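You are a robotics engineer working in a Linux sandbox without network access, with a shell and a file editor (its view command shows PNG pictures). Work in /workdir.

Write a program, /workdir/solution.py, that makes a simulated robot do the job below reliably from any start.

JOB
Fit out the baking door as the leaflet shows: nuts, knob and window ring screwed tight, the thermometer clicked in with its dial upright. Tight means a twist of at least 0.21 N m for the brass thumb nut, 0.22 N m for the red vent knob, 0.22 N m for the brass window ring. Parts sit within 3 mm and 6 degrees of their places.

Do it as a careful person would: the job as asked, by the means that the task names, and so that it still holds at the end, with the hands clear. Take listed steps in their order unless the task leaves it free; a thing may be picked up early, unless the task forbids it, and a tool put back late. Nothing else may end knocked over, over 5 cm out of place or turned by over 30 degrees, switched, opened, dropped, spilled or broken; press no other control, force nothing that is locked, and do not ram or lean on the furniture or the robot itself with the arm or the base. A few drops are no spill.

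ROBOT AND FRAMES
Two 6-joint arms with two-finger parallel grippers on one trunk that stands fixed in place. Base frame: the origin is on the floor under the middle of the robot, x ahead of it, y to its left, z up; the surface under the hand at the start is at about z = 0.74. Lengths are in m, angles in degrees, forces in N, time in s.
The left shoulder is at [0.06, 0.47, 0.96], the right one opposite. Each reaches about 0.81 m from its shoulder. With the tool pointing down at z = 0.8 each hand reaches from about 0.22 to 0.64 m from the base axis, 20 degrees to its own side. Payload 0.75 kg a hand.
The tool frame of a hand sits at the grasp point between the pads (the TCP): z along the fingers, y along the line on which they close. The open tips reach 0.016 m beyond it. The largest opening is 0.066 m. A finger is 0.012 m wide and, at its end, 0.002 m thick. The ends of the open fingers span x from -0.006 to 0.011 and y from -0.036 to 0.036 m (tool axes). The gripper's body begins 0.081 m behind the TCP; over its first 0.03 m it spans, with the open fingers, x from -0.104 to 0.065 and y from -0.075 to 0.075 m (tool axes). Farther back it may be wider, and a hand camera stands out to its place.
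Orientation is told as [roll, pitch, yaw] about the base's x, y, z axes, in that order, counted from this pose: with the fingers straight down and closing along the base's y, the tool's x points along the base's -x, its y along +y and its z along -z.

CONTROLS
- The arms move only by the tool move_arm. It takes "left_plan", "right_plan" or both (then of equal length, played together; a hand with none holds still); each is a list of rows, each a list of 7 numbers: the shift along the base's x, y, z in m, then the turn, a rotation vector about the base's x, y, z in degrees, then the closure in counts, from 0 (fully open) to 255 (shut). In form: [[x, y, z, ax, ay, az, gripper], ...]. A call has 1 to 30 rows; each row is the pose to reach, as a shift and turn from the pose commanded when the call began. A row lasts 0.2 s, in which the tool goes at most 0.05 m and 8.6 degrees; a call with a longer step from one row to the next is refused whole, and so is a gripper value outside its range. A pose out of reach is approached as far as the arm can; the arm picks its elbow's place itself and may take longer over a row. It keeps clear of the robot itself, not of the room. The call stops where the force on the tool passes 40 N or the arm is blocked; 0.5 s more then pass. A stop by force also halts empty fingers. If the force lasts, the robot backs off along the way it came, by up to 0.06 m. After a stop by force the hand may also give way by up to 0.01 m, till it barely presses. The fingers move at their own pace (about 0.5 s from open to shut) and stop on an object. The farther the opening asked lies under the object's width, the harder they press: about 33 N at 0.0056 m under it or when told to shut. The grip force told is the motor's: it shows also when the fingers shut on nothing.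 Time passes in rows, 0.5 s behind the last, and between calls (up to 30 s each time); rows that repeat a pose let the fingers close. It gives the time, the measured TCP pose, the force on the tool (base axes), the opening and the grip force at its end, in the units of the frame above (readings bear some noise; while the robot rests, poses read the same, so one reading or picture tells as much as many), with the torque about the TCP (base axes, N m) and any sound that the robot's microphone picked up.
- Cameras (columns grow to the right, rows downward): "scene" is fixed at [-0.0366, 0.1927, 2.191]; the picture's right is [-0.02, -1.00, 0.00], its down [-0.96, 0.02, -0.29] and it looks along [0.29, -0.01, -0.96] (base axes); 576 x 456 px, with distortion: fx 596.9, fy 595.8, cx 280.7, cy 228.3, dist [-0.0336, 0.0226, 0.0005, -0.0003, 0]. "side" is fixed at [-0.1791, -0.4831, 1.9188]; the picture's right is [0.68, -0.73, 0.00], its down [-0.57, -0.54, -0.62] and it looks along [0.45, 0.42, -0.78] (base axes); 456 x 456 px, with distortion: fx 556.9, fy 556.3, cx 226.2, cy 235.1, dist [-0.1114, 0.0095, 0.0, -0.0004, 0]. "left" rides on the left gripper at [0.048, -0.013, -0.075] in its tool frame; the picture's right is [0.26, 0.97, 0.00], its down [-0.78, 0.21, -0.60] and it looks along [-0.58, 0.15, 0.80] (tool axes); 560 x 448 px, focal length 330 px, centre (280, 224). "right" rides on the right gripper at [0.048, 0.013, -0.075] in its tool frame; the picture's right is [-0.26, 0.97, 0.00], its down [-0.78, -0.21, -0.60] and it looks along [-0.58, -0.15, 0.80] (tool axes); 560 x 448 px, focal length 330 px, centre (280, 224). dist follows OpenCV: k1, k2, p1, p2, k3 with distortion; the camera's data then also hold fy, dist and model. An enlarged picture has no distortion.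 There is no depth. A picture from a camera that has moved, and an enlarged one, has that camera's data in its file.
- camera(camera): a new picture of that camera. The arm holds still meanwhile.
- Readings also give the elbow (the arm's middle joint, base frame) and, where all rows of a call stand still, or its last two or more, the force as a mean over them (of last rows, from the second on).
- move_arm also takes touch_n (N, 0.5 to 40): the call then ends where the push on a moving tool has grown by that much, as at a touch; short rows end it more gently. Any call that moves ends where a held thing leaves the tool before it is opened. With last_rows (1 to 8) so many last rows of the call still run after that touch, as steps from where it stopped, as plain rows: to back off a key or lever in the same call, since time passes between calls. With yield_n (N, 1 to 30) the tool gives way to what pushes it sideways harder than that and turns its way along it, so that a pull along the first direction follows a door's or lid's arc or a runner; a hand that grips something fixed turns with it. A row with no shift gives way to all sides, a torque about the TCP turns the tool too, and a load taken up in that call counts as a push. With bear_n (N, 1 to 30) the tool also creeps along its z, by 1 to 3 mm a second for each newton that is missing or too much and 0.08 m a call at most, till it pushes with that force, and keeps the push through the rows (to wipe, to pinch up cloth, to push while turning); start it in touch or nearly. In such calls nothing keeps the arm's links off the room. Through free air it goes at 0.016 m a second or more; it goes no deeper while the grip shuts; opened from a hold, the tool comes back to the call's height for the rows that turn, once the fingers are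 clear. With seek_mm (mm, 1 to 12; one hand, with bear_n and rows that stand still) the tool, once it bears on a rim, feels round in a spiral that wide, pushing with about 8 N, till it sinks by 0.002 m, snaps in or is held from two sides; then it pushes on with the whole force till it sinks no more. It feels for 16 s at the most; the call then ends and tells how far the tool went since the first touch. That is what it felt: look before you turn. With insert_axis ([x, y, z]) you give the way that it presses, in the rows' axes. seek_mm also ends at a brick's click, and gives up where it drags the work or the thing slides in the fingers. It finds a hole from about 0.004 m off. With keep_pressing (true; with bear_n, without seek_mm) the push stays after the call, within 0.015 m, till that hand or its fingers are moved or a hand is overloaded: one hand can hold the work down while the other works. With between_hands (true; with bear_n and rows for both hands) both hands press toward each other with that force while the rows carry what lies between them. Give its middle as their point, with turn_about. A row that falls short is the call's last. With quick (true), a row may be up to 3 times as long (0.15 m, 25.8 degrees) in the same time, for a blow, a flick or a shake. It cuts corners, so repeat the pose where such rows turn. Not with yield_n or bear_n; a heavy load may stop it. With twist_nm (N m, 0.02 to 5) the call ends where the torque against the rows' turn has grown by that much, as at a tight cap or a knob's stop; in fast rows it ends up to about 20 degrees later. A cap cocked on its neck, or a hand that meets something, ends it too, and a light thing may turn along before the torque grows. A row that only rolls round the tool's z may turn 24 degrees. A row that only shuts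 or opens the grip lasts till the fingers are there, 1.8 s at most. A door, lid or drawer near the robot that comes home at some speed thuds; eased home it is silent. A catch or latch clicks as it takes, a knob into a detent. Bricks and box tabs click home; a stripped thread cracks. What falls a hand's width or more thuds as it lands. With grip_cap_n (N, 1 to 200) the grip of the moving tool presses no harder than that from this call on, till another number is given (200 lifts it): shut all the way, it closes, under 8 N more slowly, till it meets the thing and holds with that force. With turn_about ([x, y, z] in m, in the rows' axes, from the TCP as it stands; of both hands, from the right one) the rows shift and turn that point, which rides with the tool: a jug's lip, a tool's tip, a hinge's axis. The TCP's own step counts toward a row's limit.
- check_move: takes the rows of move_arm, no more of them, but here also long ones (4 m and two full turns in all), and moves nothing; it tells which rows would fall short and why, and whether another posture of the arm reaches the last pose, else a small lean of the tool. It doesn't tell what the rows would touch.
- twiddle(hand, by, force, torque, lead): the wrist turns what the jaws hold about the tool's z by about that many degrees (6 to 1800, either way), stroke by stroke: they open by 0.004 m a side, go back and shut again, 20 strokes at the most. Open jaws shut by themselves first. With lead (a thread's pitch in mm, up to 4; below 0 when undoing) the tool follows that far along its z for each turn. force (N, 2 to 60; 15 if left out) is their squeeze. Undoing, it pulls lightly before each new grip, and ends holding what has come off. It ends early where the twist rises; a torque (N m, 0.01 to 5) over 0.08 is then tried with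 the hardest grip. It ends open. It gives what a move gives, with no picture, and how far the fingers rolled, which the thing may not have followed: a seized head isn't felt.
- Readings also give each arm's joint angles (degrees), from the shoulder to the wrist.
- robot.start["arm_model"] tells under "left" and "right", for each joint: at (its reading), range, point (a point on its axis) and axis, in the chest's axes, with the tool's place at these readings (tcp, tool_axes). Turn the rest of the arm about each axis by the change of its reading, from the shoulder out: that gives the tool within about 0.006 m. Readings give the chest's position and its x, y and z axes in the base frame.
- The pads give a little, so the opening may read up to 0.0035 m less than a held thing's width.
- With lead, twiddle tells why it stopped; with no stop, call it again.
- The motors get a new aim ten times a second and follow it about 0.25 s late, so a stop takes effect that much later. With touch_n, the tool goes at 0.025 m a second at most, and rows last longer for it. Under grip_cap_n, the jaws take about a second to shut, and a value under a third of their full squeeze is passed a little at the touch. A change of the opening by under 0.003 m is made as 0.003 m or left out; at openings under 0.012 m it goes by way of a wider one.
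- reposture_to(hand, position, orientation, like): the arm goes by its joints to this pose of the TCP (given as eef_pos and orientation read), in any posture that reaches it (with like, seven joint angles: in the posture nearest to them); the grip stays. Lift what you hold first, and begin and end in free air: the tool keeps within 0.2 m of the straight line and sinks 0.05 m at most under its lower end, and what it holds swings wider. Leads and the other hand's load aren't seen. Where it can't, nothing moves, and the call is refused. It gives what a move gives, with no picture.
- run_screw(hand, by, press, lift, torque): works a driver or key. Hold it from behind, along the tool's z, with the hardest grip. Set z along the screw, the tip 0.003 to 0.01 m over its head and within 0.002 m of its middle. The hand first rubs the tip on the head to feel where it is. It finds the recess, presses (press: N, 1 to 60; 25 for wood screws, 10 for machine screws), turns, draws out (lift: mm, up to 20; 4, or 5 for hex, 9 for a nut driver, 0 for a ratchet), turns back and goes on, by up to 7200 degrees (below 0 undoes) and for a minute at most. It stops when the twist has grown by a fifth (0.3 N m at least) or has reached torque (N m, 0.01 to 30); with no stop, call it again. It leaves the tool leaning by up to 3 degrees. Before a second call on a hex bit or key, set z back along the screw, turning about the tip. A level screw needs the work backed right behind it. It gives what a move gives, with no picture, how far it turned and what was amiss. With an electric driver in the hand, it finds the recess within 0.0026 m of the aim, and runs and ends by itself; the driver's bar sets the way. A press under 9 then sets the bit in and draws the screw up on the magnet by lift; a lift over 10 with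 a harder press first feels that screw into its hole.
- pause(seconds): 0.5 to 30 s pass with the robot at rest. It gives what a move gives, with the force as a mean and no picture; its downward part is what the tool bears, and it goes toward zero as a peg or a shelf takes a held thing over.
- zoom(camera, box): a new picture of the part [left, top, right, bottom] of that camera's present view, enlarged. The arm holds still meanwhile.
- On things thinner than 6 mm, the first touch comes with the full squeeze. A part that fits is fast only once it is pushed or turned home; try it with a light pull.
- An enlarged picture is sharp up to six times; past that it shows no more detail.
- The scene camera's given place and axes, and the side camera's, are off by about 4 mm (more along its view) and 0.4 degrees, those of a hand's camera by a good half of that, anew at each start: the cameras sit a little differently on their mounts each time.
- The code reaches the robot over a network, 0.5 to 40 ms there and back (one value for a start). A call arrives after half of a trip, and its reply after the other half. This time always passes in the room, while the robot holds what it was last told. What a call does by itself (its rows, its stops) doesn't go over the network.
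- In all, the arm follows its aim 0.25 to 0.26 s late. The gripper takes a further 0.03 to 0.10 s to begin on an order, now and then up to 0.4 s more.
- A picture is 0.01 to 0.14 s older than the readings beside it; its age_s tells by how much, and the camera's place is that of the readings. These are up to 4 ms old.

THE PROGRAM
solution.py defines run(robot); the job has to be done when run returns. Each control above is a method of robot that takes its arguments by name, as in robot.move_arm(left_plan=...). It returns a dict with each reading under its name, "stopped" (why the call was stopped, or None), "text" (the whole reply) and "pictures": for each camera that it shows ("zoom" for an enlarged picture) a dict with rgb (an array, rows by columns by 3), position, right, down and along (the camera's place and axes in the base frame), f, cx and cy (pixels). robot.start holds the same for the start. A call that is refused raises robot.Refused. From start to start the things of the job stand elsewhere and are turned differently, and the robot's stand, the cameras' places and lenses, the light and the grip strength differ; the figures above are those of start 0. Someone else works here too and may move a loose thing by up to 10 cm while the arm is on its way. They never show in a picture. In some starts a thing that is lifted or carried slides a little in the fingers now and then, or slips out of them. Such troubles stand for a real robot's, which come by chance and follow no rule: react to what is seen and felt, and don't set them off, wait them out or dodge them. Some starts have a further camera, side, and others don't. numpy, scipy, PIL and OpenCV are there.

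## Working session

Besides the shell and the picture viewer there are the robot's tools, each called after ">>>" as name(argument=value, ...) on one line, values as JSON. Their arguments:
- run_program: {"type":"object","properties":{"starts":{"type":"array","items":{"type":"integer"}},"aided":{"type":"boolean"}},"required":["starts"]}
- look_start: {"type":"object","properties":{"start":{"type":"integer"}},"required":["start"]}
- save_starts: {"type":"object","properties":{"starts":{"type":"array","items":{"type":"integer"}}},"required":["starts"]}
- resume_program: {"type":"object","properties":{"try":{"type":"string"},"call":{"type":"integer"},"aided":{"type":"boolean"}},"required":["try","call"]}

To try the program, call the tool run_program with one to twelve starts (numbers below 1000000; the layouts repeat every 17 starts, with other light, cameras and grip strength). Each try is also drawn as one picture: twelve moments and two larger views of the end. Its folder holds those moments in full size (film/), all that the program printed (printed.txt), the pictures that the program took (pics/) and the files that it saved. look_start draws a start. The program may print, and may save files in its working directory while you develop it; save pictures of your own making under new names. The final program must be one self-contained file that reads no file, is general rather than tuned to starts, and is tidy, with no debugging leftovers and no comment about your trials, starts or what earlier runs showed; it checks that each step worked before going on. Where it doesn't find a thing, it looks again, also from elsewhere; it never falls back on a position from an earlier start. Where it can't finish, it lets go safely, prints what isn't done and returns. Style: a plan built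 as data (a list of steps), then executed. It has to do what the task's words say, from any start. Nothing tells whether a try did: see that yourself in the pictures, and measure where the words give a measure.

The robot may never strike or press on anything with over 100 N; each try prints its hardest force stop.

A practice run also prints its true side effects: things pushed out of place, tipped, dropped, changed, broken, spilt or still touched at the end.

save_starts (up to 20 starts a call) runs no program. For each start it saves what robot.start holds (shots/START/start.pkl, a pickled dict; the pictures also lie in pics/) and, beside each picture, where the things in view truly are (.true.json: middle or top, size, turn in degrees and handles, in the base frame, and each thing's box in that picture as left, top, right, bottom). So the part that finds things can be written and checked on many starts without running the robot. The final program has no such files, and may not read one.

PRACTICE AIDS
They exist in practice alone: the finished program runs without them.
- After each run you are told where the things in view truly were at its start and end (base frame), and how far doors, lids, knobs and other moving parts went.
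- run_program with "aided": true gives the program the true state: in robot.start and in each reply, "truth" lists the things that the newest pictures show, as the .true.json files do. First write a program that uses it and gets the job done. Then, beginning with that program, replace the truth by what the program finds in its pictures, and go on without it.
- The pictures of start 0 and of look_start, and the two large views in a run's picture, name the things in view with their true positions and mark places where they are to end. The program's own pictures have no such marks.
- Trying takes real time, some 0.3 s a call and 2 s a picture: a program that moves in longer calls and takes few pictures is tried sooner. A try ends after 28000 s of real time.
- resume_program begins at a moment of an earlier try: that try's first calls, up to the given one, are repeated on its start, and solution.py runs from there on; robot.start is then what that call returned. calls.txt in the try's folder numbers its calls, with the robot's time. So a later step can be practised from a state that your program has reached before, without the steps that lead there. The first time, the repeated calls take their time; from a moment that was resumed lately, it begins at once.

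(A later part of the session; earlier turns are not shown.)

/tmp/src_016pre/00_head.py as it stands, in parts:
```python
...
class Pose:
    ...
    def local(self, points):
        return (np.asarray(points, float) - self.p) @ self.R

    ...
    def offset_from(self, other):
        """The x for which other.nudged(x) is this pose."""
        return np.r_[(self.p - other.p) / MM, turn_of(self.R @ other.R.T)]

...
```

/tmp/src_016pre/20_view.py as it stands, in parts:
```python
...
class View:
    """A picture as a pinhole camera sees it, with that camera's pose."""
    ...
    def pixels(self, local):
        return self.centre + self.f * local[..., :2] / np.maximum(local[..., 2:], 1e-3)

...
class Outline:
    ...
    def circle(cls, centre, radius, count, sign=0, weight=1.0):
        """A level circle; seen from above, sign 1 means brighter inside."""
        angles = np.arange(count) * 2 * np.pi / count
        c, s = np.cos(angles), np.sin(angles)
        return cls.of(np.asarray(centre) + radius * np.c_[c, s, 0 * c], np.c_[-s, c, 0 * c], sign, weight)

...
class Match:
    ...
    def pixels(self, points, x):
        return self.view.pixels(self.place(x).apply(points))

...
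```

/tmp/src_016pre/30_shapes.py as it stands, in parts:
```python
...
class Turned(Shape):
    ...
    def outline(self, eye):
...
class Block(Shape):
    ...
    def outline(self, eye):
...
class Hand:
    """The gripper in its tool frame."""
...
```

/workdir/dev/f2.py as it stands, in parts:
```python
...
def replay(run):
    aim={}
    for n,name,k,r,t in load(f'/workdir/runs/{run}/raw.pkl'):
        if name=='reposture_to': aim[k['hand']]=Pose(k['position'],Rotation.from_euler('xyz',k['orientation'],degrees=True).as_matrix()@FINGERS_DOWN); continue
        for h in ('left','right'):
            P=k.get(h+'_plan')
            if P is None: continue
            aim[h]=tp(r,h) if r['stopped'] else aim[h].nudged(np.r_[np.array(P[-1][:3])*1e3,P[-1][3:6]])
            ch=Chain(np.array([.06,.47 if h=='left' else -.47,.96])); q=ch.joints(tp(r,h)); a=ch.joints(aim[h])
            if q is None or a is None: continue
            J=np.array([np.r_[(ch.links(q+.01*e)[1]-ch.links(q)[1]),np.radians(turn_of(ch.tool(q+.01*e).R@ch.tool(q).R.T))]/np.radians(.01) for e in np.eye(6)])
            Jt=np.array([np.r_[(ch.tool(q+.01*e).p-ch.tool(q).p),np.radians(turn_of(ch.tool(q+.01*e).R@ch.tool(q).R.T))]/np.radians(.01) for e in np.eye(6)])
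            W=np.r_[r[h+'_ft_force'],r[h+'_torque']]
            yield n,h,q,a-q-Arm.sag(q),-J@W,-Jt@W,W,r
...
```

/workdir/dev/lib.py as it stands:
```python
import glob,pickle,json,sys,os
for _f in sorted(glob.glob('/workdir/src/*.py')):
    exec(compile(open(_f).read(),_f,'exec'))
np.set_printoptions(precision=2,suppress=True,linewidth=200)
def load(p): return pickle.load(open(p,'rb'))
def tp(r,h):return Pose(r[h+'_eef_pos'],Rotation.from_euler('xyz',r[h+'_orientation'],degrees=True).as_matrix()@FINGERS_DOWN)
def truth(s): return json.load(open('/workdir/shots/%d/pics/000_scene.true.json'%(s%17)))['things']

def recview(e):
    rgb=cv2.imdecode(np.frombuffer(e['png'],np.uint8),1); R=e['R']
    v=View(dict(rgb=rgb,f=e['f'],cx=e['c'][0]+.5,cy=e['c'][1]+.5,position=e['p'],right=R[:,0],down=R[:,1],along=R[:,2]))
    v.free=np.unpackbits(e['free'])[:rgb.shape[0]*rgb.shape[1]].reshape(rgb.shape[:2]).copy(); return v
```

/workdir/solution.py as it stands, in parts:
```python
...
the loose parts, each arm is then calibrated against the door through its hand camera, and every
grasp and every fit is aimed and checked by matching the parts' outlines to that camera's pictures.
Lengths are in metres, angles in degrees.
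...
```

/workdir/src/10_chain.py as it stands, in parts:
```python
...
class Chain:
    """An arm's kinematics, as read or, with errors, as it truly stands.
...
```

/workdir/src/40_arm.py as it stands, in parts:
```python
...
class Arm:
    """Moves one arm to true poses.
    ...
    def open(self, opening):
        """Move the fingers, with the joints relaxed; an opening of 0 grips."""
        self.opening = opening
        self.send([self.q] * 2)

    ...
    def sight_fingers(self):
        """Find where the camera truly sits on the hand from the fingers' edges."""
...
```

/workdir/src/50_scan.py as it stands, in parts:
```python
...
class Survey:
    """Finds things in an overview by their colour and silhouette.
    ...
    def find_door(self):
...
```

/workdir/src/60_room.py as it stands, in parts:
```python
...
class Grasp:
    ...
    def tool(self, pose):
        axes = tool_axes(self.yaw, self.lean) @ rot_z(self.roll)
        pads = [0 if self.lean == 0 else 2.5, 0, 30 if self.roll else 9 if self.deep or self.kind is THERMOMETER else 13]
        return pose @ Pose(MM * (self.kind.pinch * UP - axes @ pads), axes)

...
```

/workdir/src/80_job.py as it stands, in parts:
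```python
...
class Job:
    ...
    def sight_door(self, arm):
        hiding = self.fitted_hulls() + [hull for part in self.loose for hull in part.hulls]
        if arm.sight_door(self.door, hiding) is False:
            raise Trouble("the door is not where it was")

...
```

```bash
cd /workdir; for s in 61 53 64 51 57 65 66 62; do echo "## $s"; sed -n '/===== fit thermometer 0/,/===== fit vent\|===== click thermometer 1/p' runs/016_start$s/dev.txt | python3 -c "
import sys,re
out=[]
for l in sys.stdin:
    b=l.split('] ',1)[-1].strip()
    if b.startswith('take'): out.append(' '.join(b.split()[2:6]))
    if b.startswith('lowered'): out.append('L'+b.split()[1])
    if 'sight_seated' in b: out.append('{sh%s T%s}'%(b.split()[4],re.sub(r'[\[\]() ]|array','',b.split(' T ')[1])))
    if b.startswith('seated'): out.append('h'+b.split()[-1])
    if b.startswith('turning'): out.append('['+b[8:]+']')
    if b.startswith('needle'): out.append('n'+b[7:12])
    if b.startswith('====='): out.append('\n  ='+b[6:12])
    if 'snap' in b: out.append('SNAP')
    m=re.match(r'press (\S+) .*miss \[(.*?)\] F \[(.*?)\]',b)
    if m: v=[float(x) for x in m[2].split()];out.append('p%s:%.0f(%.0f,%.0f)'%(m[1],-v[2],v[0],v[1]))
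print(' '.join(out))
"; done
```

```text
## 61

  =fit th left 270 56 0 L27.8 {sh0.63 T81.,65.,63.,60.0,2} h26.6 
  =turn u [left 110 0 300] {sh0.58 T81.,65.,63.,60.0,2} h27.3 n-88.6 n121.9 
  =click  [left 110 0 300] {sh0.61 T79.,65.,63.,-90.0,1} h27.6 p1:28(1,-1) p1:27(1,-1) p5:21(1,-3) p5:20(0,-3) p9:19(0,-3) p13:11(0,-4) p13:5(1,-5) SNAP p13:1(0,-4) 
  =turn u [left 110 0 300] {sh0.64 T80.,65.,37.,-89.0,1} h1.3 n122.6 
  =clear 
## 53

  =fit th left 270 32 0 p3:46(-0,1) L46.3 p3:25(0,-2) L24.3 {sh0.57 T81.,66.,59.,89.0,2} h23.3 
  =turn u [left 110 0 300] {sh0.52 T81.,66.,59.,89.0,2} h22.9 n-59.9 n121.7 
  =click  [left 110 0 300] {sh0.71 T80.,64.,59.,-89.0,1} h24.3 p1:24(2,-2) p1:24(1,-2) p5:21(1,-2) p5:20(1,-3) p9:20(1,-3) p13:19(1,-3) p17:19(1,-3) SNAP p21:2(2,-7) 
  =turn u [left 110 0 300] {sh0.53 T80.,65.,37.,-89.0,2} h0.8 n122.1 
  =clear 
## 64

  =fit th left 270 90 90 L0.1 left 270 40 0 L26.4 {sh0.77 T80.,66.,62.,81.0,1} h26.6 
  =turn u [left 10 18 110] {sh0.71 T80.,66.,62.,81.0,1} h26.4 n-66.1 n120.9 
  =click  [left 10 18 110] {sh0.65 T80.,65.,63.,-91.0,1} h28.5 p1:29(1,-2) p1:28(3,-2) p5:22(6,-1) p5:22(6,-0) p9:17(6,-0) p9:16(7,-0) p13:16(7,-0) p17:15(7,-0) p21:13(8,-0) p21:6(7,-1) p21:2(6,-1) SNAP p21:2(6,-1) 
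  =turn u [left 10 12 110] {sh0.63 T79.,65.,38.,-88.0,2} h2.7 n123.8 n122.1 
  =clear 
## 51

  =fit th left 270 90 -90 L-1.3 left 270 48 0 L17.4 {sh0.69 T80.,65.,57.,75.0,1} h20.7 
  =turn u [left 120 0 300] {sh0.62 T80.,65.,57.,75.0,1} h21.3 n-73.0 n122.0 
  =click  [left 120 0 300] {sh0.64 T80.,65.,57.,-90.0,1} h21.3 p1:24(1,-1) p1:23(2,-1) p1:21(2,-2) p5:20(2,-2) p9:19(2,-2) p13:12(2,-3) p13:6(3,-4) SNAP p13:2(3,-4) 
  =turn u [left 120 0 300] {sh0.49 T80.,65.,37.,-88.0,1} h1.2 n123.1 
  =fit ve
## 57

  =fit th left 270 48 0 L24.1 {sh0.60 T80.,66.,60.,59.0,2} h25.5 
  =turn u [left 115 0 300] {sh0.60 T80.,66.,60.,59.0,2} h23.7 n-89.9 n121.0 
  =click  [left 115 0 300] {sh0.52 T81.,64.,60.,-89.0,2} h23.2 p1:25(0,0) p1:24(1,0) p5:21(1,-1) p5:20(2,-1) p9:19(1,-2) p13:18(1,-2) p17:8(2,-4) SNAP p17:1(2,-4) 
  =turn u [left 115 0 300] {sh0.55 T80.,65.,37.,-89.0,1} h0.9 n122.1 
  =fit ve
## 65

  =fit th left 270 56 0 p3:30(1,-4) L21.2 {sh0.62 T80.,66.,57.,77.0,1} h21.4 
  =turn u [left 120 0 300] {sh0.57 T80.,66.,57.,77.0,1} h21.0 n-70.8 n121.6 
  =click  [left 120 0 300] {sh0.65 T80.,64.,57.,-90.0,1} h21.4 p1:22(3,-2) p1:21(3,-2) p5:20(3,-2) p9:19(2,-2) p13:10(4,-4) SNAP p13:2(4,-5) 
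  =turn u [left 120 0 300] {sh0.50 T80.,65.,37.,-89.0,1} h0.9 n122.2 
  =fit ve
## 66

  =fit th left 270 90 90 L-0.3 left 270 44 0 L26.7 {sh0.59 T81.,66.,62.,86.0,2} h26.6 
  =turn u [left 15 12 110] {sh0.62 T81.,66.,62.,86.0,2} h25.4 n-61.5 n121.0 
  =click  [left 15 12 110] {sh0.72 T80.,65.,61.,-91.0,1} h25.0 p1:24(2,-1) p1:23(2,-1) p5:20(4,-0) p5:20(4,-0) p9:18(5,0) p13:17(7,1) p17:12(8,0) p17:6(8,0) SNAP p17:0(7,0) 
  =turn u [left 15 12 110] {sh0.58 T80.,65.,38.,-97.0,1} h3.0 n115.0 n122.7 
  =clear 
## 62

  =fit th left 0 16 0 p3:24(3,-1) L24.3 {sh0.41 T79.,66.,58.,-121.0,4} h24.3 {sh0.56 T79.,66.,58.,-121.0,4} h21.9 
  =turn u [left 25 24 110] {sh0.29 T79.,66.,58.,-121.0,4} h21.9 n91.62 n120.2 
  =click  [left 25 24 110] {sh0.36 T78.,64.,59.,-92.0,4} h21.9 p1:26(0,2) p5:23(3,4) p5:23(4,5) p9:23(4,5) p13:22(5,4) p17:22(6,5) p21:20(5,3) 
  =click 
```

```bash
cd /workdir; python3 - <<'E'
import glob,re
for f in sorted(glob.glob('runs/016_*/dev.txt')):
    out=[];cur=None
    for l in open(f):
        b=l.split('] ',1)[-1].strip()
        if b.startswith('take'): cur=b.split()[1:3];cur=' '.join(b.split()[1:7])[:30];sl=[]
        elif cur and b.startswith('slide'):
            m=re.match(r'slide \[(.*?)\] went \[(.*?)\] F \[(.*?)\]',b);sl.append('%.0f/%.1f/F%.0f'%tuple(float(m[k].split()[2]) for k in (1,2,3)))
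        elif cur and (b.startswith('open 0') or b.startswith('TROUBLE')):
            if 'disc' in cur: out.append(cur+' '+' '.join(sl)+' '+b[:14])
            cur=None
    print(f[9:16],out[:2])
E
sed -n 1,31p runs/016_start55/dev.txt | grep "door" | cut -c1-150
```

```text
start51 ['vent disc left 240 16 0 -13/-14.0/F3 open 0 w 25.5 ']
start53 ['vent disc right 315 0 0 -15/-15.6/F4 -1/-1.5/F4 open 0 w 24.6 ']
start55 ['vent disc right 330 16 0 -15/-11.9/F9 -5/-0.0/F16 -5/-0.0/F24 TROUBLE the fi', 'vent disc right 240 16 0 -15/-12.3/F7 -5/-0.2/F15 -4/-0.0/F22 TROUBLE the fi']
start57 ['vent disc right 45 16 0 -15/-15.1/F4 -2/-2.1/F4 open 0 w 24.8 ']
start58 ['vent disc right 315 0 0 -16/-15.8/F3 -2/-4.1/F4 open 0 w 24.6 ']
start61 ['vent disc right 315 0 0 -15/-14.2/F4 -2/-2.3/F5 open 0 w 24.8 ']
start62 []
start63 ['vent disc right 135 16 0 -15/-14.3/F3 -2/-2.4/F5 open 0 w 24.8 ']
start64 ['vent disc right 60 16 0 -15/-16.6/F3 open 0 w 25.5 ']
start65 ['vent disc left 300 32 0 -14/-13.6/F4 -2/-1.2/F4 open 0 w 25.4 ']
start66 []
start71 ['vent disc right 60 8 0 -15/-15.6/F4 -1/-0.9/F4 open 0 w 25.6 ']
[16 29] door left True [-4.39 -2.66  1.76  0.76 -2.49 -3.06]
[18 31] door left True [ 1.06  1.63 -1.89 -0.1  -0.1   0.01]
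[20 34] door left True [-0.27 -0.14  0.02  0.12  0.07 -0.11]
[22 39] door left True [ 0.11  0.03  0.22 -0.16  0.04 -0.04]
[25 52] door left True [-0.46 -0.71 -0.02  0.04  0.02  0.  ]
[29 67] door left True [-0.39 -0.34  0.01 -0.13  0.06 -0.08]
[35 84] door right True [-7.57 -5.53  5.15 -1.57  0.22  0.75]
[37 87] door right True [ 1.57 -1.26 -2.13  0.05 -0.    0.16]
[39 90] door right True [ 1.76 -1.73 -0.43 -0.19 -0.13  0.04]
[41 96] door right True [ 0.13  2.63  0.64  0.05 -0.16  0.16]
[44 108] door right True [ 2.73  0.79 -0.73  0.01 -0.21  0.  ]
[48 123] door right True [ 0.45  1.27 -0.81  0.04 -0.07  0.29]
```

View /workdir/runs/016_start55/film.png

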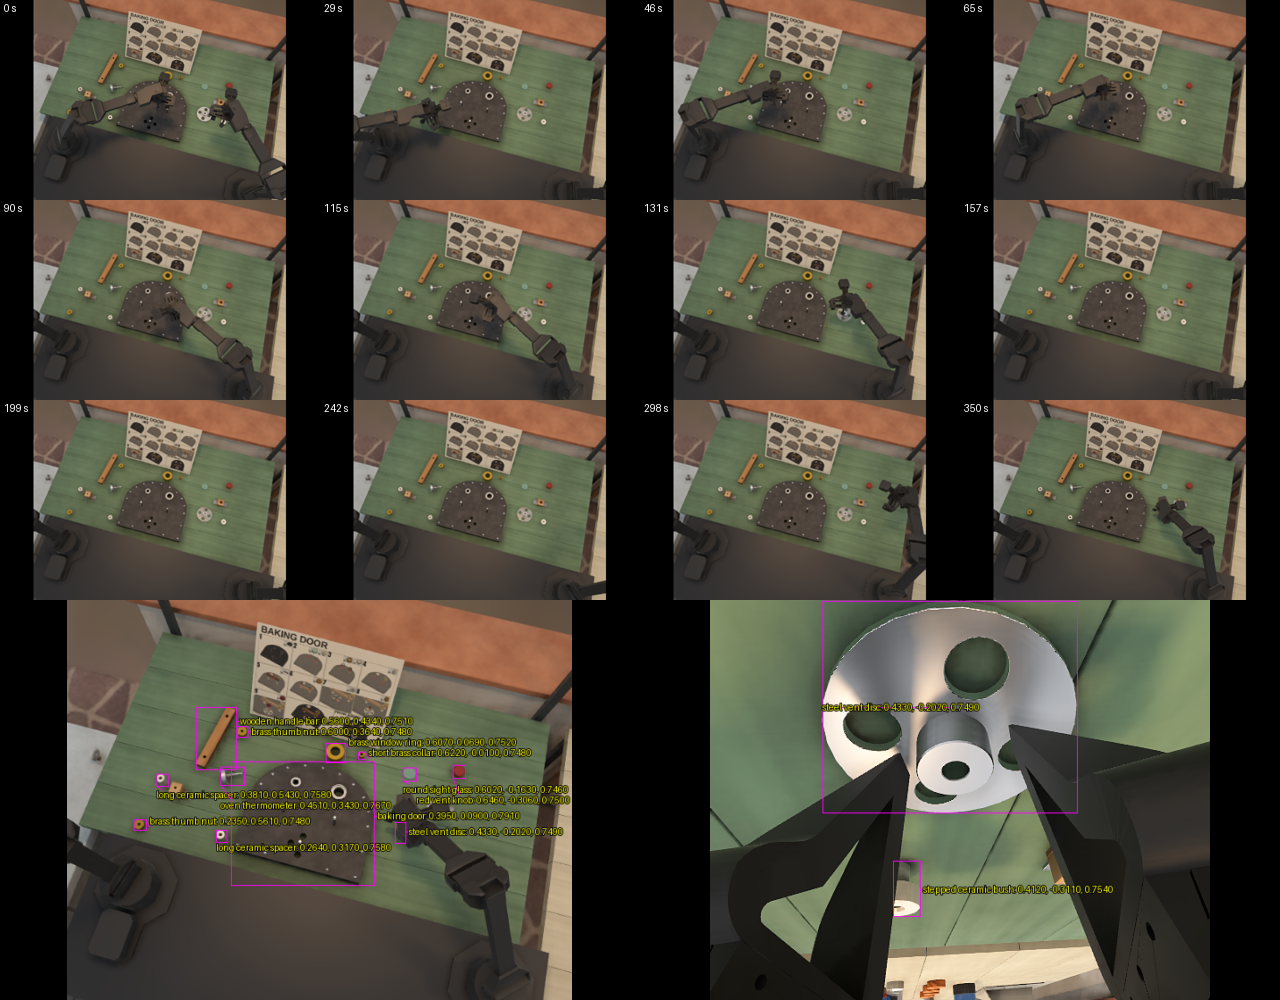

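```bash
cd /workdir; ls runs/016_start55/ runs/016_start55/pics | head -50 | tr '\n' ' '; cat runs/016_start55/pics/0*right.json | head -c 600; echo; head -5 runs/016_start55/calls.txt | cut -c1-200; sed -n '/^class View/,/^class Search/p' src/20_view.py
```

```text
runs/016_start55/: calls.txt dev.txt film film.png pics printed.txt raw.pkl rec.pkl solution.py  runs/016_start55/pics: 000_left.json 000_left.png 000_right.json 000_right.png 000_scene.json 000_scene.png 000_side.json 000_side.png 008_zoom.json 008_zoom.png 009_zoom.json 009_zoom.png 010_zoom.json 010_zoom.png 011_zoom.json 011_zoom.png 012_zoom.json 012_zoom.png 013_zoom.json 013_zoom.png 014_zoom.json 014_zoom.png 015_zoom.json 015_zoom.png 018_left.json 018_left.png 019_left.json 019_left.png 021_left.json 021_left.png 024_left.json 024_left.png 027_left.json 027_left.png 032_left.json 032_left.png 038_left.json 038_left.png {"position": [0.2895, -0.2379, 1.1072], "right": [0.2545, 0.967, -0.0075], "down": [0.7804, -0.2007, 0.5922], "along": [0.5711, -0.1565, -0.8058], "f": 329.6, "cx": 280.0, "cy": 224.0, "age_s": 0.106}{"position": [0.2114, -0.1249, 1.0345], "right": [-0.7326, 0.6779, 0.0611], "down": [0.4659, 0.4338, 0.7712], "along": [0.4962, 0.5935, -0.6336], "f": 329.6, "cx": 280.0, "cy": 224.0, "age_s": 0.121}{"position": [0.2113, -0.1248, 1.0345], "right": [-0.733, 0.6775, 0.0609], "down": [0.4654, 0.4342, 0.7713], "along": [0.4961, 0.5937, -0.6336], "f": 329.6, "cx": 280.0, "cy": 224.0, "age_s": 0.105}{"p
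1 0.9 s reposture_to
2 1.6 s reposture_to
3 8.2 s move_arm
4 9.5 s move_arm
5 13.7 s move_arm
class View:
    """A picture as a pinhole camera sees it, with that camera's pose."""

    def __init__(self, picture, pose=None):
        rgb = np.ascontiguousarray(picture["rgb"])
        self.f = float(picture["f"])
        self.centre = np.array([picture["cx"], picture["cy"]], float)
        if picture.get("dist") is not None:
            cx, cy = self.centre
            lens = np.array([[self.f, 0, cx], [0, picture.get("fy", self.f), cy], [0, 0, 1]])
            plain = np.array([[self.f, 0, cx], [0, self.f, cy], [0, 0, 1]])
            rgb = cv2.undistort(rgb, lens, np.array(picture["dist"], float), None, plain)
        self.centre -= 0.5
        self.rgb = rgb
        self.smooth = cv2.GaussianBlur(rgb.astype(np.float32), (0, 0), 0.7)
        self.size = np.array(rgb.shape[1::-1])
        axes = np.column_stack([picture["right"], picture["down"], picture["along"]])
        self.told = Pose(picture["position"], Rotation.from_matrix(axes).as_matrix())
        self.pose = pose or self.told
        self.free = np.ones(rgb.shape[:2], np.uint8)

    def pixels(self, local):
        return self.centre + self.f * local[..., :2] / np.maximum(local[..., 2:], 1e-3)

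    def project(self, points):
        return self.pixels(self.pose.local(points))

    def ray(self, pixel):
        return self.pose.R @ unit(np.r_[(np.asarray(pixel) - self.centre) / self.f, 1])

    def on_level(self, pixel, height):
        ray = self.ray(pixel)
        return self.pose.p + ray * (height - self.pose.p[2]) / ray[2]

    def cover(self, points, margin=0):
        """Mark what lies behind the convex body with these corners as hidden."""
        hull = cv2.convexHull(np.clip(self.project(points), -9000, 9000).astype(np.int32))
        cv2.fillConvexPoly(self.free, hull, 0)
        if margin:
            cv2.polylines(self.free, [hull], True, 0, 2 * int(margin))

    def shows(self, pixels, border=3):
        inside = ((pixels >= border) & (pixels < self.size - 1 - border)).all(-1)
        at = np.clip(np.round(pixels), 0, self.size - 1).astype(int)
        return inside & (self.free[at[..., 1], at[..., 0]] > 0)

    def colours(self, pixels):
        grid = np.asarray(pixels, np.float32).reshape(-1, pixels.shape[-2], 2)
        found = cv2.remap(self.smooth, grid, None, cv2.INTER_LINEAR, borderMode=cv2.BORDER_REPLICATE)
        return found.reshape(*pixels.shape[:-1], 3)

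    def edges(self, pixels, normals, reach, signs):
        """How far along each normal the likeliest edge lies, and its contrast.

        A sign of 1 asks for an edge that is brighter against the normal, -1 for the opposite.
        """
        step = 0.5 if reach <= 8 else 1.0
        lag = int(round(1 / step))
        along = np.arange(-reach - 2, reach + 2.01, step)
        line = pixels[:, None] + along[:, None] * normals[:, None]
        side = 1.5 * np.c_[-normals[:, 1], normals[:, 0]][:, None]
        profile = (self.colours(line - side) + self.colours(line) + self.colours(line + side)) / 3
        change = profile[:, :-2 * lag] - profile[:, 2 * lag:]
        along = along[lag:-lag]
        contrast = np.linalg.norm(change, axis=2)
        contrast[change.sum(2) * signs[:, None] < 0] = 0
        inner = contrast[:, 1:-1]
        peak = (inner >= contrast[:, :-2]) & (inner > contrast[:, 2:]) & self.shows(line[:, lag + 1:-lag - 1], 1)
        merit = peak * np.sqrt(inner) * np.exp(-0.5 * (along[1:-1] / (0.8 * reach)) ** 2)
        best = merit.argmax(1) + 1
        rows = np.arange(len(pixels))
        a, b, c = (contrast[rows, best + k] for k in (-1, 0, 1))
        offset = along[best] + step * np.clip(0.5 * (a - c) / np.minimum(a - 2 * b + c, -1e-6), -0.5, 0.5)
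        return offset, np.where(merit.max(1) > 0, b, 0)


class Outline:
    """Points on a thing's visible edges: place, direction, brighter side and weight.

    Seen in a picture, sign 1 means brighter on the left of the direction.
    """

    def __init__(self, rows=None):
        self.rows = np.zeros((0, 8)) if rows is None else rows

    @classmethod
    def of(cls, points, tangents, sign=0, weight=1.0):
        points = np.atleast_2d(points)
        ones = np.ones(len(points))
        return cls(np.c_[points, np.broadcast_to(tangents, points.shape), sign * ones, weight * ones])

    @classmethod
    def circle(cls, centre, radius, count, sign=0, weight=1.0):
        """A level circle; seen from above, sign 1 means brighter inside."""
        angles = np.arange(count) * 2 * np.pi / count
        c, s = np.cos(angles), np.sin(angles)
        return cls.of(np.asarray(centre) + radius * np.c_[c, s, 0 * c], np.c_[-s, c, 0 * c], sign, weight)

    @classmethod
    def line(cls, a, b, count, sign=0, weight=1.0):
        a, b = np.asarray(a, float), np.asarray(b, float)
        return cls.of(a + (b - a) * ((np.arange(count) + 0.5) / count)[:, None], unit(b - a), sign, weight)

    @classmethod
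    def sides(cls, eye, centre, radius, low, high, count, sign=0, weight=1.0):
        """The two silhouette lines of an upright cylinder; sign 1 means a brighter cylinder."""
        toward = np.asarray(eye[:2]) - centre[:2]
        if norm(toward) < 1.2 * radius:
            return cls()
        spread = np.degrees(np.arccos(radius / norm(toward)))
        left, right = (np.r_[centre[:2], 0] + radius * rot_z(heading(toward) + s * spread)[:, 0] for s in (-1, 1))
        return (cls.line(right + low * UP, right + high * UP, count, sign, weight)
                + cls.line(left + high * UP, left + low * UP, count, sign, weight))

    def __add__(self, other):
        return Outline(np.vstack([self.rows, other.rows]))

    def __len__(self):
        return len(self.rows)

    def only(self, mask):
        return Outline(self.rows[mask])

    @property
    def points(self):
        return self.rows[:, :3]


class Match:
    """An outline fitted to a picture.

    place(x) gives the pose of the outline's frame as the camera sees it; sigma is how far each
    x may plausibly stray from 0.
    """

    def __init__(self, view, outline, place, sigma, reaches, start=None, faint=7.0):
        self.view, self.place = view, place
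        sigma = np.asarray(sigma, float)
        self.x = np.zeros(len(sigma)) if start is None else np.array(start, float)
        self.information = np.zeros((len(sigma), len(sigma)))
        self.rows, self.count, self.share, self.scatter = [], 0, 0.0, 9.0
        for reach in reaches:
            rows = outline.rows[view.shows(self.pixels(outline.points, self.x))]
            if len(rows) < 6:
                return
            points = rows[:, :3]
            pixels = self.pixels(points, self.x)
            ahead = self.pixels(points + 1e-4 * rows[:, 3:6], self.x) - pixels
            normals = np.c_[-ahead[:, 1], ahead[:, 0]] / (np.linalg.norm(ahead, axis=1, keepdims=True) + 1e-12)
            offset, contrast = view.edges(pixels, normals, reach, rows[:, 6])
            seen = (pixels * normals).sum(1) + offset
            trust = rows[:, 7] * np.clip(contrast / (3 * faint), 0, 1) * (contrast > faint)
            slopes = np.column_stack([
                ((self.pixels(points, self.x + 0.01 * e) - pixels) * normals).sum(1) / 0.01
                for e in np.eye(len(sigma))])
            for scale in np.maximum(reach * np.array([1.0, 0.5, 0.3, 0.2]), 0.5):
                miss = seen - (self.pixels(points, self.x) * normals).sum(1)
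                weight = trust / (1 + (miss / scale) ** 2) ** 2
                self.information = slopes.T @ (weight[:, None] * slopes)
                self.x += np.linalg.solve(self.information + np.diag(sigma ** -2.0),
                                          slopes.T @ (weight * miss) - self.x / sigma ** 2)
            miss = np.abs(seen - (self.pixels(points, self.x) * normals).sum(1))
            self.good = (trust > 0) & (miss < max(1.2, 0.3 * reach))
            self.rows, self.miss = rows, miss
            self.count = int(self.good.sum())
            self.share = float(rows[self.good, 7].sum() / rows[:, 7].sum())
            self.scatter = float(np.sqrt(np.mean(miss[self.good] ** 2))) if self.count else 9.0

    def pixels(self, points, x):
        return self.view.pixels(self.place(x).apply(points))

    def covariance(self, mm, degrees):
        """How unsure a fitted pose is, given this much doubt beyond what the picture leaves."""
        return np.linalg.inv(self.information / 2 + 1e-3 * np.eye(6)) + np.diag([mm ** 2] * 3 + [degrees ** 2] * 3)


def turned_onto_spots(view, points):
    """The camera's pose, turned so that these points fall on small bright spots in a dark field."""
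    grey = cv2.GaussianBlur(view.rgb.min(2).astype(np.float32), (0, 0), 1)
    bright = (grey > 1.4 * cv2.morphologyEx(grey, cv2.MORPH_OPEN, np.ones((21, 21))) + 16).astype(np.uint8)
    green = view.smooth[..., 1] > 1.12 * view.smooth[..., 0] + 2
    _, _, stats, centres = cv2.connectedComponentsWithStats(bright * view.free)
    empty = np.ones(grey.shape, np.uint8)
    for (x, y, w, h, area), (u, v) in zip(stats[1:], centres[1:]):
        around = np.s_[max(y - 3, 0):y + h + 3, max(x - 3, 0):x + w + 3]
        if 6 < area < 330 and max(w, h) < 2.2 * min(w, h) and green[around].mean() < 0.3:
            empty[int(v + 0.5), int(u + 0.5)] = 0
    nearness = np.exp(-0.5 * (cv2.distanceTransform(empty, cv2.DIST_L2, 3) / 7) ** 2)
    turns = np.mgrid[-11:11.1:0.8, -11:11.1:0.8, -9:9.1:1.5].reshape(3, -1).T
    axes = view.pose.R @ Rotation.from_rotvec(turns, degrees=True).as_matrix()
    pixels = view.pixels((points - view.pose.p) @ axes)
    at = np.clip(np.round(pixels), 0, view.size - 1).astype(int)
    return Pose(view.pose.p, axes[(nearness[at[..., 1], at[..., 0]] * view.shows(pixels)).sum(1).argmax()])


def grid(reach, step, axes):
    """Shifts up to a reach along each of these axes, within a ball."""
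    line = np.arange(-int(reach / step), int(reach / step) + 1) * step
    shifts = np.stack(np.meshgrid(*[line] * len(axes)), -1).reshape(-1, len(axes))
    return shifts[np.linalg.norm(shifts, axis=1) <= reach + 1e-9] @ np.array(axes, float)


class Search:
```

```bash
cd /workdir; export OMP_NUM_THREADS=1; cat > dev/rp.py <<'E'
"""replay of a recorded try through its own solution.py: replay(run, upto) -> ns, job"""
import glob,json,os,pickle,sys,numpy as np,cv2
np.set_printoptions(precision=2,suppress=True,linewidth=200)
class End(Exception):pass
def pic(p):
    d=json.load(open(p[:-4]+'.json'));d['rgb']=cv2.imread(p)[...,::-1].copy();return d
class Rec:
    class Refused(Exception):pass
    def __init__(s,run,upto):
        d='/workdir/runs/'+run;s.n=0;s.upto=upto
        s.raw={r[0]:r for r in pickle.load(open(d+'/raw.pkl','rb'))}
        s.pics=[p for p in sorted(glob.glob(d+'/pics/*.png'),key=lambda p:int(os.path.basename(p).split('_')[0])) if not os.path.basename(p).startswith('000')]
        r=dict(s.raw[1][3]);r.update({k:v for k,v in s.raw[2][3].items() if k.startswith('left')} if 0 else {})
        r['pictures']={c:pic(d+'/pics/000_%s.png'%c) for c in('left','right','scene')};s.start=r
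    def step(s):
        s.n+=1
        if s.n>s.upto: raise End
    def move(s,**k):
        s.step();r=dict(s.raw[s.n][3]);r['text']=s.raw[s.n][4];return r
    move_arm=reposture_to=move
    def camera(s,camera):
        s.step();assert s.n not in s.raw;p=s.pics.pop(0);assert camera in p,p;s.last=p;return {'pictures':{camera:pic(p)}}
    def zoom(s,camera,box):
        s.step();assert s.n not in s.raw;p=s.pics.pop(0);assert 'zoom' in p,p;s.last=p;return {'pictures':{'zoom':pic(p)}}
def source():
    ns={}
    for f in sorted(glob.glob('/workdir/src/*.py')): exec(compile(open(f).read(),f,'exec'),ns)
    return ns
E
ls runs/016_start55/pics/*.png | sed 's/.*\///' | tr '\n' ' ' | cut -c1-600; sed -n 1,12p runs/016_start55/dev.txt | cut -c1-140; python3 - <<'E'
import pickle
R=pickle.load(open('/workdir/runs/016_start55/raw.pkl','rb'))
print([ (r[0],r[1][:4]) for r in R[:40]]); print(R[0][2]); print(R[0][3].keys())
E
```

```text
000_left.png 000_right.png 000_scene.png 000_side.png 008_zoom.png 009_zoom.png 010_zoom.png 011_zoom.png 012_zoom.png 013_zoom.png 014_zoom.png 015_zoom.png 018_left.png 019_left.png 021_left.png 024_left.png 027_left.png 032_left.png 038_left.png 045_right.png 046_right.png 048_right.png 051_right.png 054_right.png 058_right.png 064_right.png 069_zoom.png 087_zoom.png 088_zoom.png 089_zoom.png 090_zoom.png 091_zoom.png 092_zoom.png 093_zoom.png 094_zoom.png 098_zoom.png 116_zoom.png 117_zoom.png 118_zoom.png 119_zoom.png 120_zoom.png 121_zoom.png 122_zoom.png 123_zoom.png 128_zoom.png 146_zo
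[2 2] layout 4
[2 2] ===== survey 0 real 4
[4 10]   swing l 1 q [78.  0. 96. -0. 84.  0.] miss [ 0.05 -0.47  1.6   0.04  0.2   0.2 ]
[5 14]   swing r 1 q [-78.   1.  95.  -0.  84.  -0.] miss [ 0.05  4.17 -1.1   0.63 -0.07  0.  ]
[13 14] ===== calibrate left 0 real 59
[14 29]   swing l 1 q [-54. -20. 128.   1.  57.  -5.] miss [-0.82 -0.35  1.21  0.08  0.06 -0.16]
[16 29] door left True [-4.39 -2.66  1.76  0.76 -2.49 -3.06]
[17 31]   swing l 1 q [-49.   5. 106.  -2.  58.  -3.] miss [ 1.68 -0.66  0.64 -0.14 -0.04  0.31]
[18 31] door left True [ 1.06  1.63 -1.89 -0.1  -0.1   0.01]
[19 34]   swing l 1 q [-48.   7. 105. -10.  55. -63.] miss [-1.47  0.8  -0.16  0.26  0.17 -0.13]
[20 34] door left True [-0.27 -0.14  0.02  0.12  0.07 -0.11]
[21 39]   swing l 1 q [-40.   3. 114.  -4.  49.  76.] miss [-0.42 -0.4   1.34 -0.18  0.18  0.07]
[(1, 'repo'), (2, 'repo'), (3, 'move'), (4, 'move'), (5, 'move'), (14, 'move'), (17, 'move'), (19, 'move'), (21, 'move'), (23, 'move'), (24, 'move'), (26, 'move'), (27, 'move'), (28, 'move'), (30, 'move'), (31, 'move'), (32, 'move'), (33, 'move'), (36, 'move'), (38, 'move'), (40, 'move'), (42, 'move'), (43, 'move'), (45, 'move'), (46, 'move'), (47, 'move'), (49, 'move'), (50, 'move'), (51, 'move'), (53, 'move'), (54, 'move'), (55, 'move'), (56, 'move'), (57, 'move'), (58, 'move'), (59, 'move'), (60, 'move'), (61, 'repo'), (62, 'move'), (63, 'move')]
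{'hand': 'left', 'position': [0.3482, 0.0643, 1.0023], 'orientation': [0.6000000000000001, 0.30000000000000676, 0.0], 'like': [54.6, 29.7, 0.0, 58.3, 0.0, 92.7, 54.6]}
dict_keys(['stopped', 'time', 'left_eef_pos', 'left_orientation', 'left_ft_force', 'left_torque', 'left_grip_width', 'left_grip_force', 'left_joint angles', 'left_elbow', 'right_eef_pos', 'right_orientation', 'right_ft_force', 'right_torque', 'right_grip_width', 'right_grip_force', 'right_joint angles', 'right_elbow', 'chest position', 'chest axes'])
```

```bash
cd /workdir; export OMP_NUM_THREADS=1; cat > dev/k1.py <<'E'
exec(open('/workdir/dev/lib.py').read())
exec(open('/workdir/dev/rp.py').read().split('def source')[0])
import re
def cal(run,side,verbose=True):
    d='/workdir/runs/'+run;R=Rec(run,10**6)
    for k in (1,2):
        a=R.raw[k][2];R.start[a['hand']+'_eef_pos']=a['position'];R.start[a['hand']+'_orientation']=a['orientation']
    L=open(d+'/dev.txt').read().split('\n')
    ov=[e for e in load(d+'/rec.pkl') if e['tag']=='overview'][0]
    door=Survey(recview(ov)).find_door()
    i=[k for k,l in enumerate(L) if '===== calibrate '+side in l][0];j=[k for k,l in enumerate(L) if '=====' in l and k>i][0]
    n0,n1=(int(L[k][1:].split()[0]) for k in(i,j))
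    ns=[n for n in range(1,n1+1) if n not in R.raw];P=[R.pics[k] for k,n in enumerate(ns) if n>n0]
    R.reposture_to=lambda **k:dict(R.start)
    arm=Arm(R,side);arm.width=.066;R.camera=lambda camera:{'pictures':{camera:pic(P.pop(0))}}
    f=False;views=[]
    while P:
        if not f: views.append(P[0]);f=arm.sight_fingers()
        arm.sight_door(door,rough=True)
    return arm,door,views
def resid(arm):
    ch=Chain(arm.shoulder,arm.errors[:-6])
    return np.array([(arm.mount if q is None else ch.tool(q)@arm.mount).offset_from(seen) for q,seen,_ in arm.sightings])
if __name__=='__main__':
  for run in sorted(glob.glob('/workdir/runs/%s*'%sys.argv[1])):
    for side in('left','right'):
        arm,door,v=cal(os.path.basename(run),side);r=resid(arm)
        fi=[s for s in arm.sightings if s[0] is None][0]
        print(run[-2:],side[0],'fing',fi[1].offset_from(arm.told_mount).round(1),'sd',np.sqrt(np.diag(fi[2]))[:3].round(1),'mount',arm.errors[-6:].round(1),'rms',np.sqrt((r[1:]**2).mean(0))[:3].round(1),'base',arm.errors[6:11].round(1),'len',arm.errors[11:13].round(1),flush=True)
E
python3 dev/k1.py 016
```

```text
51 l fing [ 0.8  2.2 -1.3 -0.  -0.1 -0. ] sd [0.7 0.8 0.6] mount [ 1.   2.5 -1.3  0.2 -0.1  0. ] rms [0.3 0.2 0.2] base [-8.3 -0.   1.  -0.1  0.1] len [0.1 0.1]
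51 r fing [-1.7  0.9  2.4  0.   0.1  0. ] sd [0.6 0.8 0.5] mount [-1.9  1.1  2.2  0.1  0.2  0. ] rms [0.3 0.3 0.2] base [ 1.1  0.6  1.7 -0.1 -0.4] len [0.8 0.5]
53 l fing [ 1.2  0.5  0.9 -0.1  0.   0.1] sd [0.6 0.9 0.6] mount [ 1.2  0.4  0.7 -0.1  0.1  0. ] rms [0.3 0.4 0.1] base [-12.9   1.8   0.1  -0.1   0.1] len [0.6 0.2]
53 r fing [-2.   0.1  3.5  0.1  0.  -0. ] sd [0.5 0.7 0.5] mount [-1.9 -0.1  3.3 -0.   0.  -0.1] rms [0.5 0.4 0.1] base [-0.1 -3.1  2.8 -0.2 -0.2] len [0.7 0.9]
55 l fing [-1.   0.6  0.6 -0.1 -0.1  0. ] sd [0.6 0.8 0.6] mount [-0.7  0.6  0.6 -0.  -0.2  0. ] rms [0.4 0.5 0.2] base [-9.2 -0.4  0.   0.1 -0.2] len [0.  0.6]
55 r fing [ 3.8 -1.1  0.   0.2  0.  -0.6] sd [1.  1.6 0.9] mount [ 4.4  0.  -2.1 -0.3  0.1  0.1] rms [2.  1.7 0.5] base [-4.5  0.3  9.8 -0.  -0.2] len [1.2 0.9]
57 l fing [-2.3 -0.2  2.4 -0.   0.1 -0. ] sd [0.6 0.8 0.5] mount [-2.3 -0.1  2.2  0.   0.1 -0. ] rms [0.2 0.1 0.1] base [-4.1 -0.2  1.2  0.1  0.2] len [-0.1  0.4]
57 r fing [ 2.3 -1.2  0.9  0.   0.1 -0. ] sd [0.7 0.9 0.6] mount [ 2.5 -1.4  0.9 -0.  -0.  -0.1] rms [0.4 0.6 0.2] base [-2.4  0.5  0.9  0.1  0. ] len [ 0.4 -0.1]
58 l fing [ 0.1  1.  -2.  -0.1 -0.1  0.1] sd [0.6 0.9 0.6] mount [ 0.3  1.2 -2.4  0.1 -0.   0.1] rms [0.8 0.7 0.4] base [-2.2  2.1 -0.8 -0.1  0. ] len [0.7 0.7]
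58 r fing [-0.6 -1.1  0.7  0.1 -0.   0.1] sd [0.6 0.9 0.6] mount [-0.6 -1.1  0.4  0.1  0.1  0.1] rms [0.4 0.2 0.3] base [ 0.6  5.5  1.5  0.2 -0.1] len [0.6 0.5]
61 l fing [-0.2 -0.6  1.3  0.  -0.   0. ] sd [0.6 0.8 0.6] mount [-0.1 -0.4  1.3  0.1 -0.1  0. ] rms [0.2 0.1 0.1] base [-2.  -2.6  0.7 -0.1  0.2] len [0. 0.]
61 r fing [-3.2  0.   5.4  0.1  0.   0.1] sd [0.5 0.7 0.5] mount [-3.1  0.   5.3  0.   0.   0.1] rms [0.5 0.4 0.2] base [ 1.1 -0.   2.1 -0.  -0.1] len [0.5 0.5]
62 l fing [ 0.8 -2.   1.7  0.  -0.  -0.1] sd [0.6 0.8 0.6] mount [ 1.  -2.   1.6  0.1 -0.2 -0. ] rms [0.4 0.5 0.1] base [-3.9  3.5  1.7  0.1 -0.3] len [0.3 0.2]
62 r fing [ 1.3  0.6 -3.4  0.1  0.  -0.1] sd [0.6 0.9 0.6] mount [ 1.3  0.8 -3.6  0.2  0.1 -0.1] rms [0.6 0.8 0.3] base [ 2.4  6.  -1.6 -0.1 -0.2] len [0.5 0.1]
63 l fing [-0.5 -1.5  0.1  0.   0.  -0. ] sd [0.6 0.8 0.6] mount [-0.5 -1.3 -0.   0.1  0.1  0. ] rms [0.3 0.2 0.3] base [-0.2 10.1  0.9  0.  -0.1] len [0.1 0.2]
63 r fing [ 0.  -1.4  0.3 -0.1  0.1  0.1] sd [0.7 0.9 0.6] mount [ 0.1 -1.5  0.3 -0.1 -0.   0.1] rms [0.2 0.2 0.3] base [ 0.9  6.9  1.8 -0.1 -0.1] len [0.4 0.6]
64 l fing [ 2.1  2.6 -0.5 -0.1  0.  -0.1] sd [0.6 0.9 0.6] mount [ 2.1  2.7 -0.6 -0.1  0.  -0.1] rms [0.1 0.3 0.2] base [ 7.6 -0.4  2.1  0.2 -0.2] len [-0.3  0.4]
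64 r fing [-0.8 -1.8  1.4 -0.  -0.   0. ] sd [0.6 0.8 0.5] mount [-0.6 -2.1  1.2 -0.2 -0.1 -0.1] rms [0.3 0.3 0.3] base [ 7.8 -1.3  1.3  0.  -0.2] len [0.7 0.4]
65 l fing [ 1.6  0.4 -1.9 -0.   0.  -0.1] sd [0.6 0.9 0.6] mount [ 1.7  0.4 -1.8 -0.1 -0.1 -0.1] rms [0.1 0.2 0.3] base [ 6.7 -5.9  0.6 -0.  -0.1] len [-0.  -0.4]
65 r fing [-0.4  1.2 -1.7  0.1 -0.   0.2] sd [0.6 0.9 0.6] mount [-0.4  1.4 -1.5  0.2 -0.1  0.2] rms [0.3 0.1 0.4] base [13.7 -4.3  3.7  0.2  0.2] len [ 0.2 -0.6]
66 l fing [ 0.6 -1.1 -1.1  0.  -0.  -0.2] sd [0.6 0.8 0.6] mount [ 0.7 -0.9 -1.   0.  -0.1 -0.1] rms [0.3 0.3 0.2] base [1.6 5.  1.4 0.1 0.1] len [-0.1 -0.2]
66 r fing [-4.7 -0.5  2.6 -0.1 -0.   0. ] sd [0.6 0.7 0.5] mount [-4.5 -0.7  2.3 -0.3 -0.1 -0. ] rms [0.5 0.4 0.2] base [ 1.5 -0.2  3.1 -0.1 -0.1] len [0.8 0.6]
71 l fing [-0.3 -1.1  1.1  0.   0.1 -0. ] sd [0.6 0.8 0.6] mount [-0.3 -1.1  0.8 -0.   0.2  0. ] rms [0.7 0.5 0.2] base [ 7.5  5.3 -0.1  0.  -0. ] len [1.2 0.4]
71 r fing [-0.5  0.7  1.1 -0.1 -0.   0.1] sd [0.6 0.9 0.6] mount [-0.4  0.3  0.9 -0.3 -0.  -0. ] rms [0.3 0.6 0.3] base [-2.4  6.2  2.1 -0.2 -0.5] len [0.1 0.1]
```

```bash
cd /workdir; export OMP_NUM_THREADS=1; cat > dev/k2.py <<'E'
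exec(open('/workdir/dev/k1.py').read().split("if __name__")[0])
ims=[]
for run in ('016_start55','016_start61'):
    arm,door,v=cal(run,'right');print(len(v),arm.errors);print(resid(arm))
    view=View(pic(v[-1]));fi=[s for s in arm.sightings if s[0] is None][0]
    im=cv2.resize(np.uint8(255*(view.rgb/255.)**.6),None,fx=2,fy=2,interpolation=cv2.INTER_CUBIC)
    for m,c in((arm.told_mount,(255,0,0)),(fi[1],(0,255,255))):
        for p in view.pixels(m.local(Hand.outline(.066).points)): cv2.circle(im,tuple(np.int32(p*2+1)),2,c,-1)
    ims.append(im[380:])
cv2.imwrite('/tmp/m1.png',np.vstack(ims)[...,::-1])
E
python3 dev/k2.py
```

```text
1 [-0.17  0.08  1.2  -0.31 -0.11 -1.38 -4.46  0.26  9.82 -0.03 -0.22  1.16  0.88  0.12 -0.03  1.36  4.36  0.01 -2.07 -0.28  0.14  0.09]
[[ 0.55  1.13 -2.11 -0.49  0.12  0.67]
 [ 1.38 -0.98  0.36  0.09  0.19  0.21]
 [ 2.04  0.23  0.58  0.01  0.25  0.06]
 [ 0.16  1.79  0.66 -0.32 -0.02  0.03]
 [ 0.46 -2.37  0.17  0.31  0.07  0.09]
 [-3.48  0.19  0.43  0.05 -0.64  0.02]
 [-2.44 -2.81  0.64  0.53 -0.3  -0.12]]
1 [ 0.7   0.11  0.09 -0.43 -0.51  2.42  1.06 -0.05  2.11 -0.05 -0.13  0.53  0.53  0.07 -0.05  0.16 -3.09  0.01  5.27  0.03  0.03  0.05]
[[ 0.14 -0.02 -0.16 -0.02  0.   -0.02]
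 [ 0.08 -0.08  0.07  0.01  0.03  0.01]
 [ 0.41  0.08  0.11 -0.02  0.05 -0.  ]
 [-0.5   0.34  0.15 -0.03 -0.07 -0.02]
 [ 0.13 -0.35 -0.06  0.05  0.02  0.04]
 [-1.03 -0.13  0.17  0.02 -0.17 -0.  ]
 [ 0.38 -0.79  0.26  0.16  0.05 -0.02]]
```

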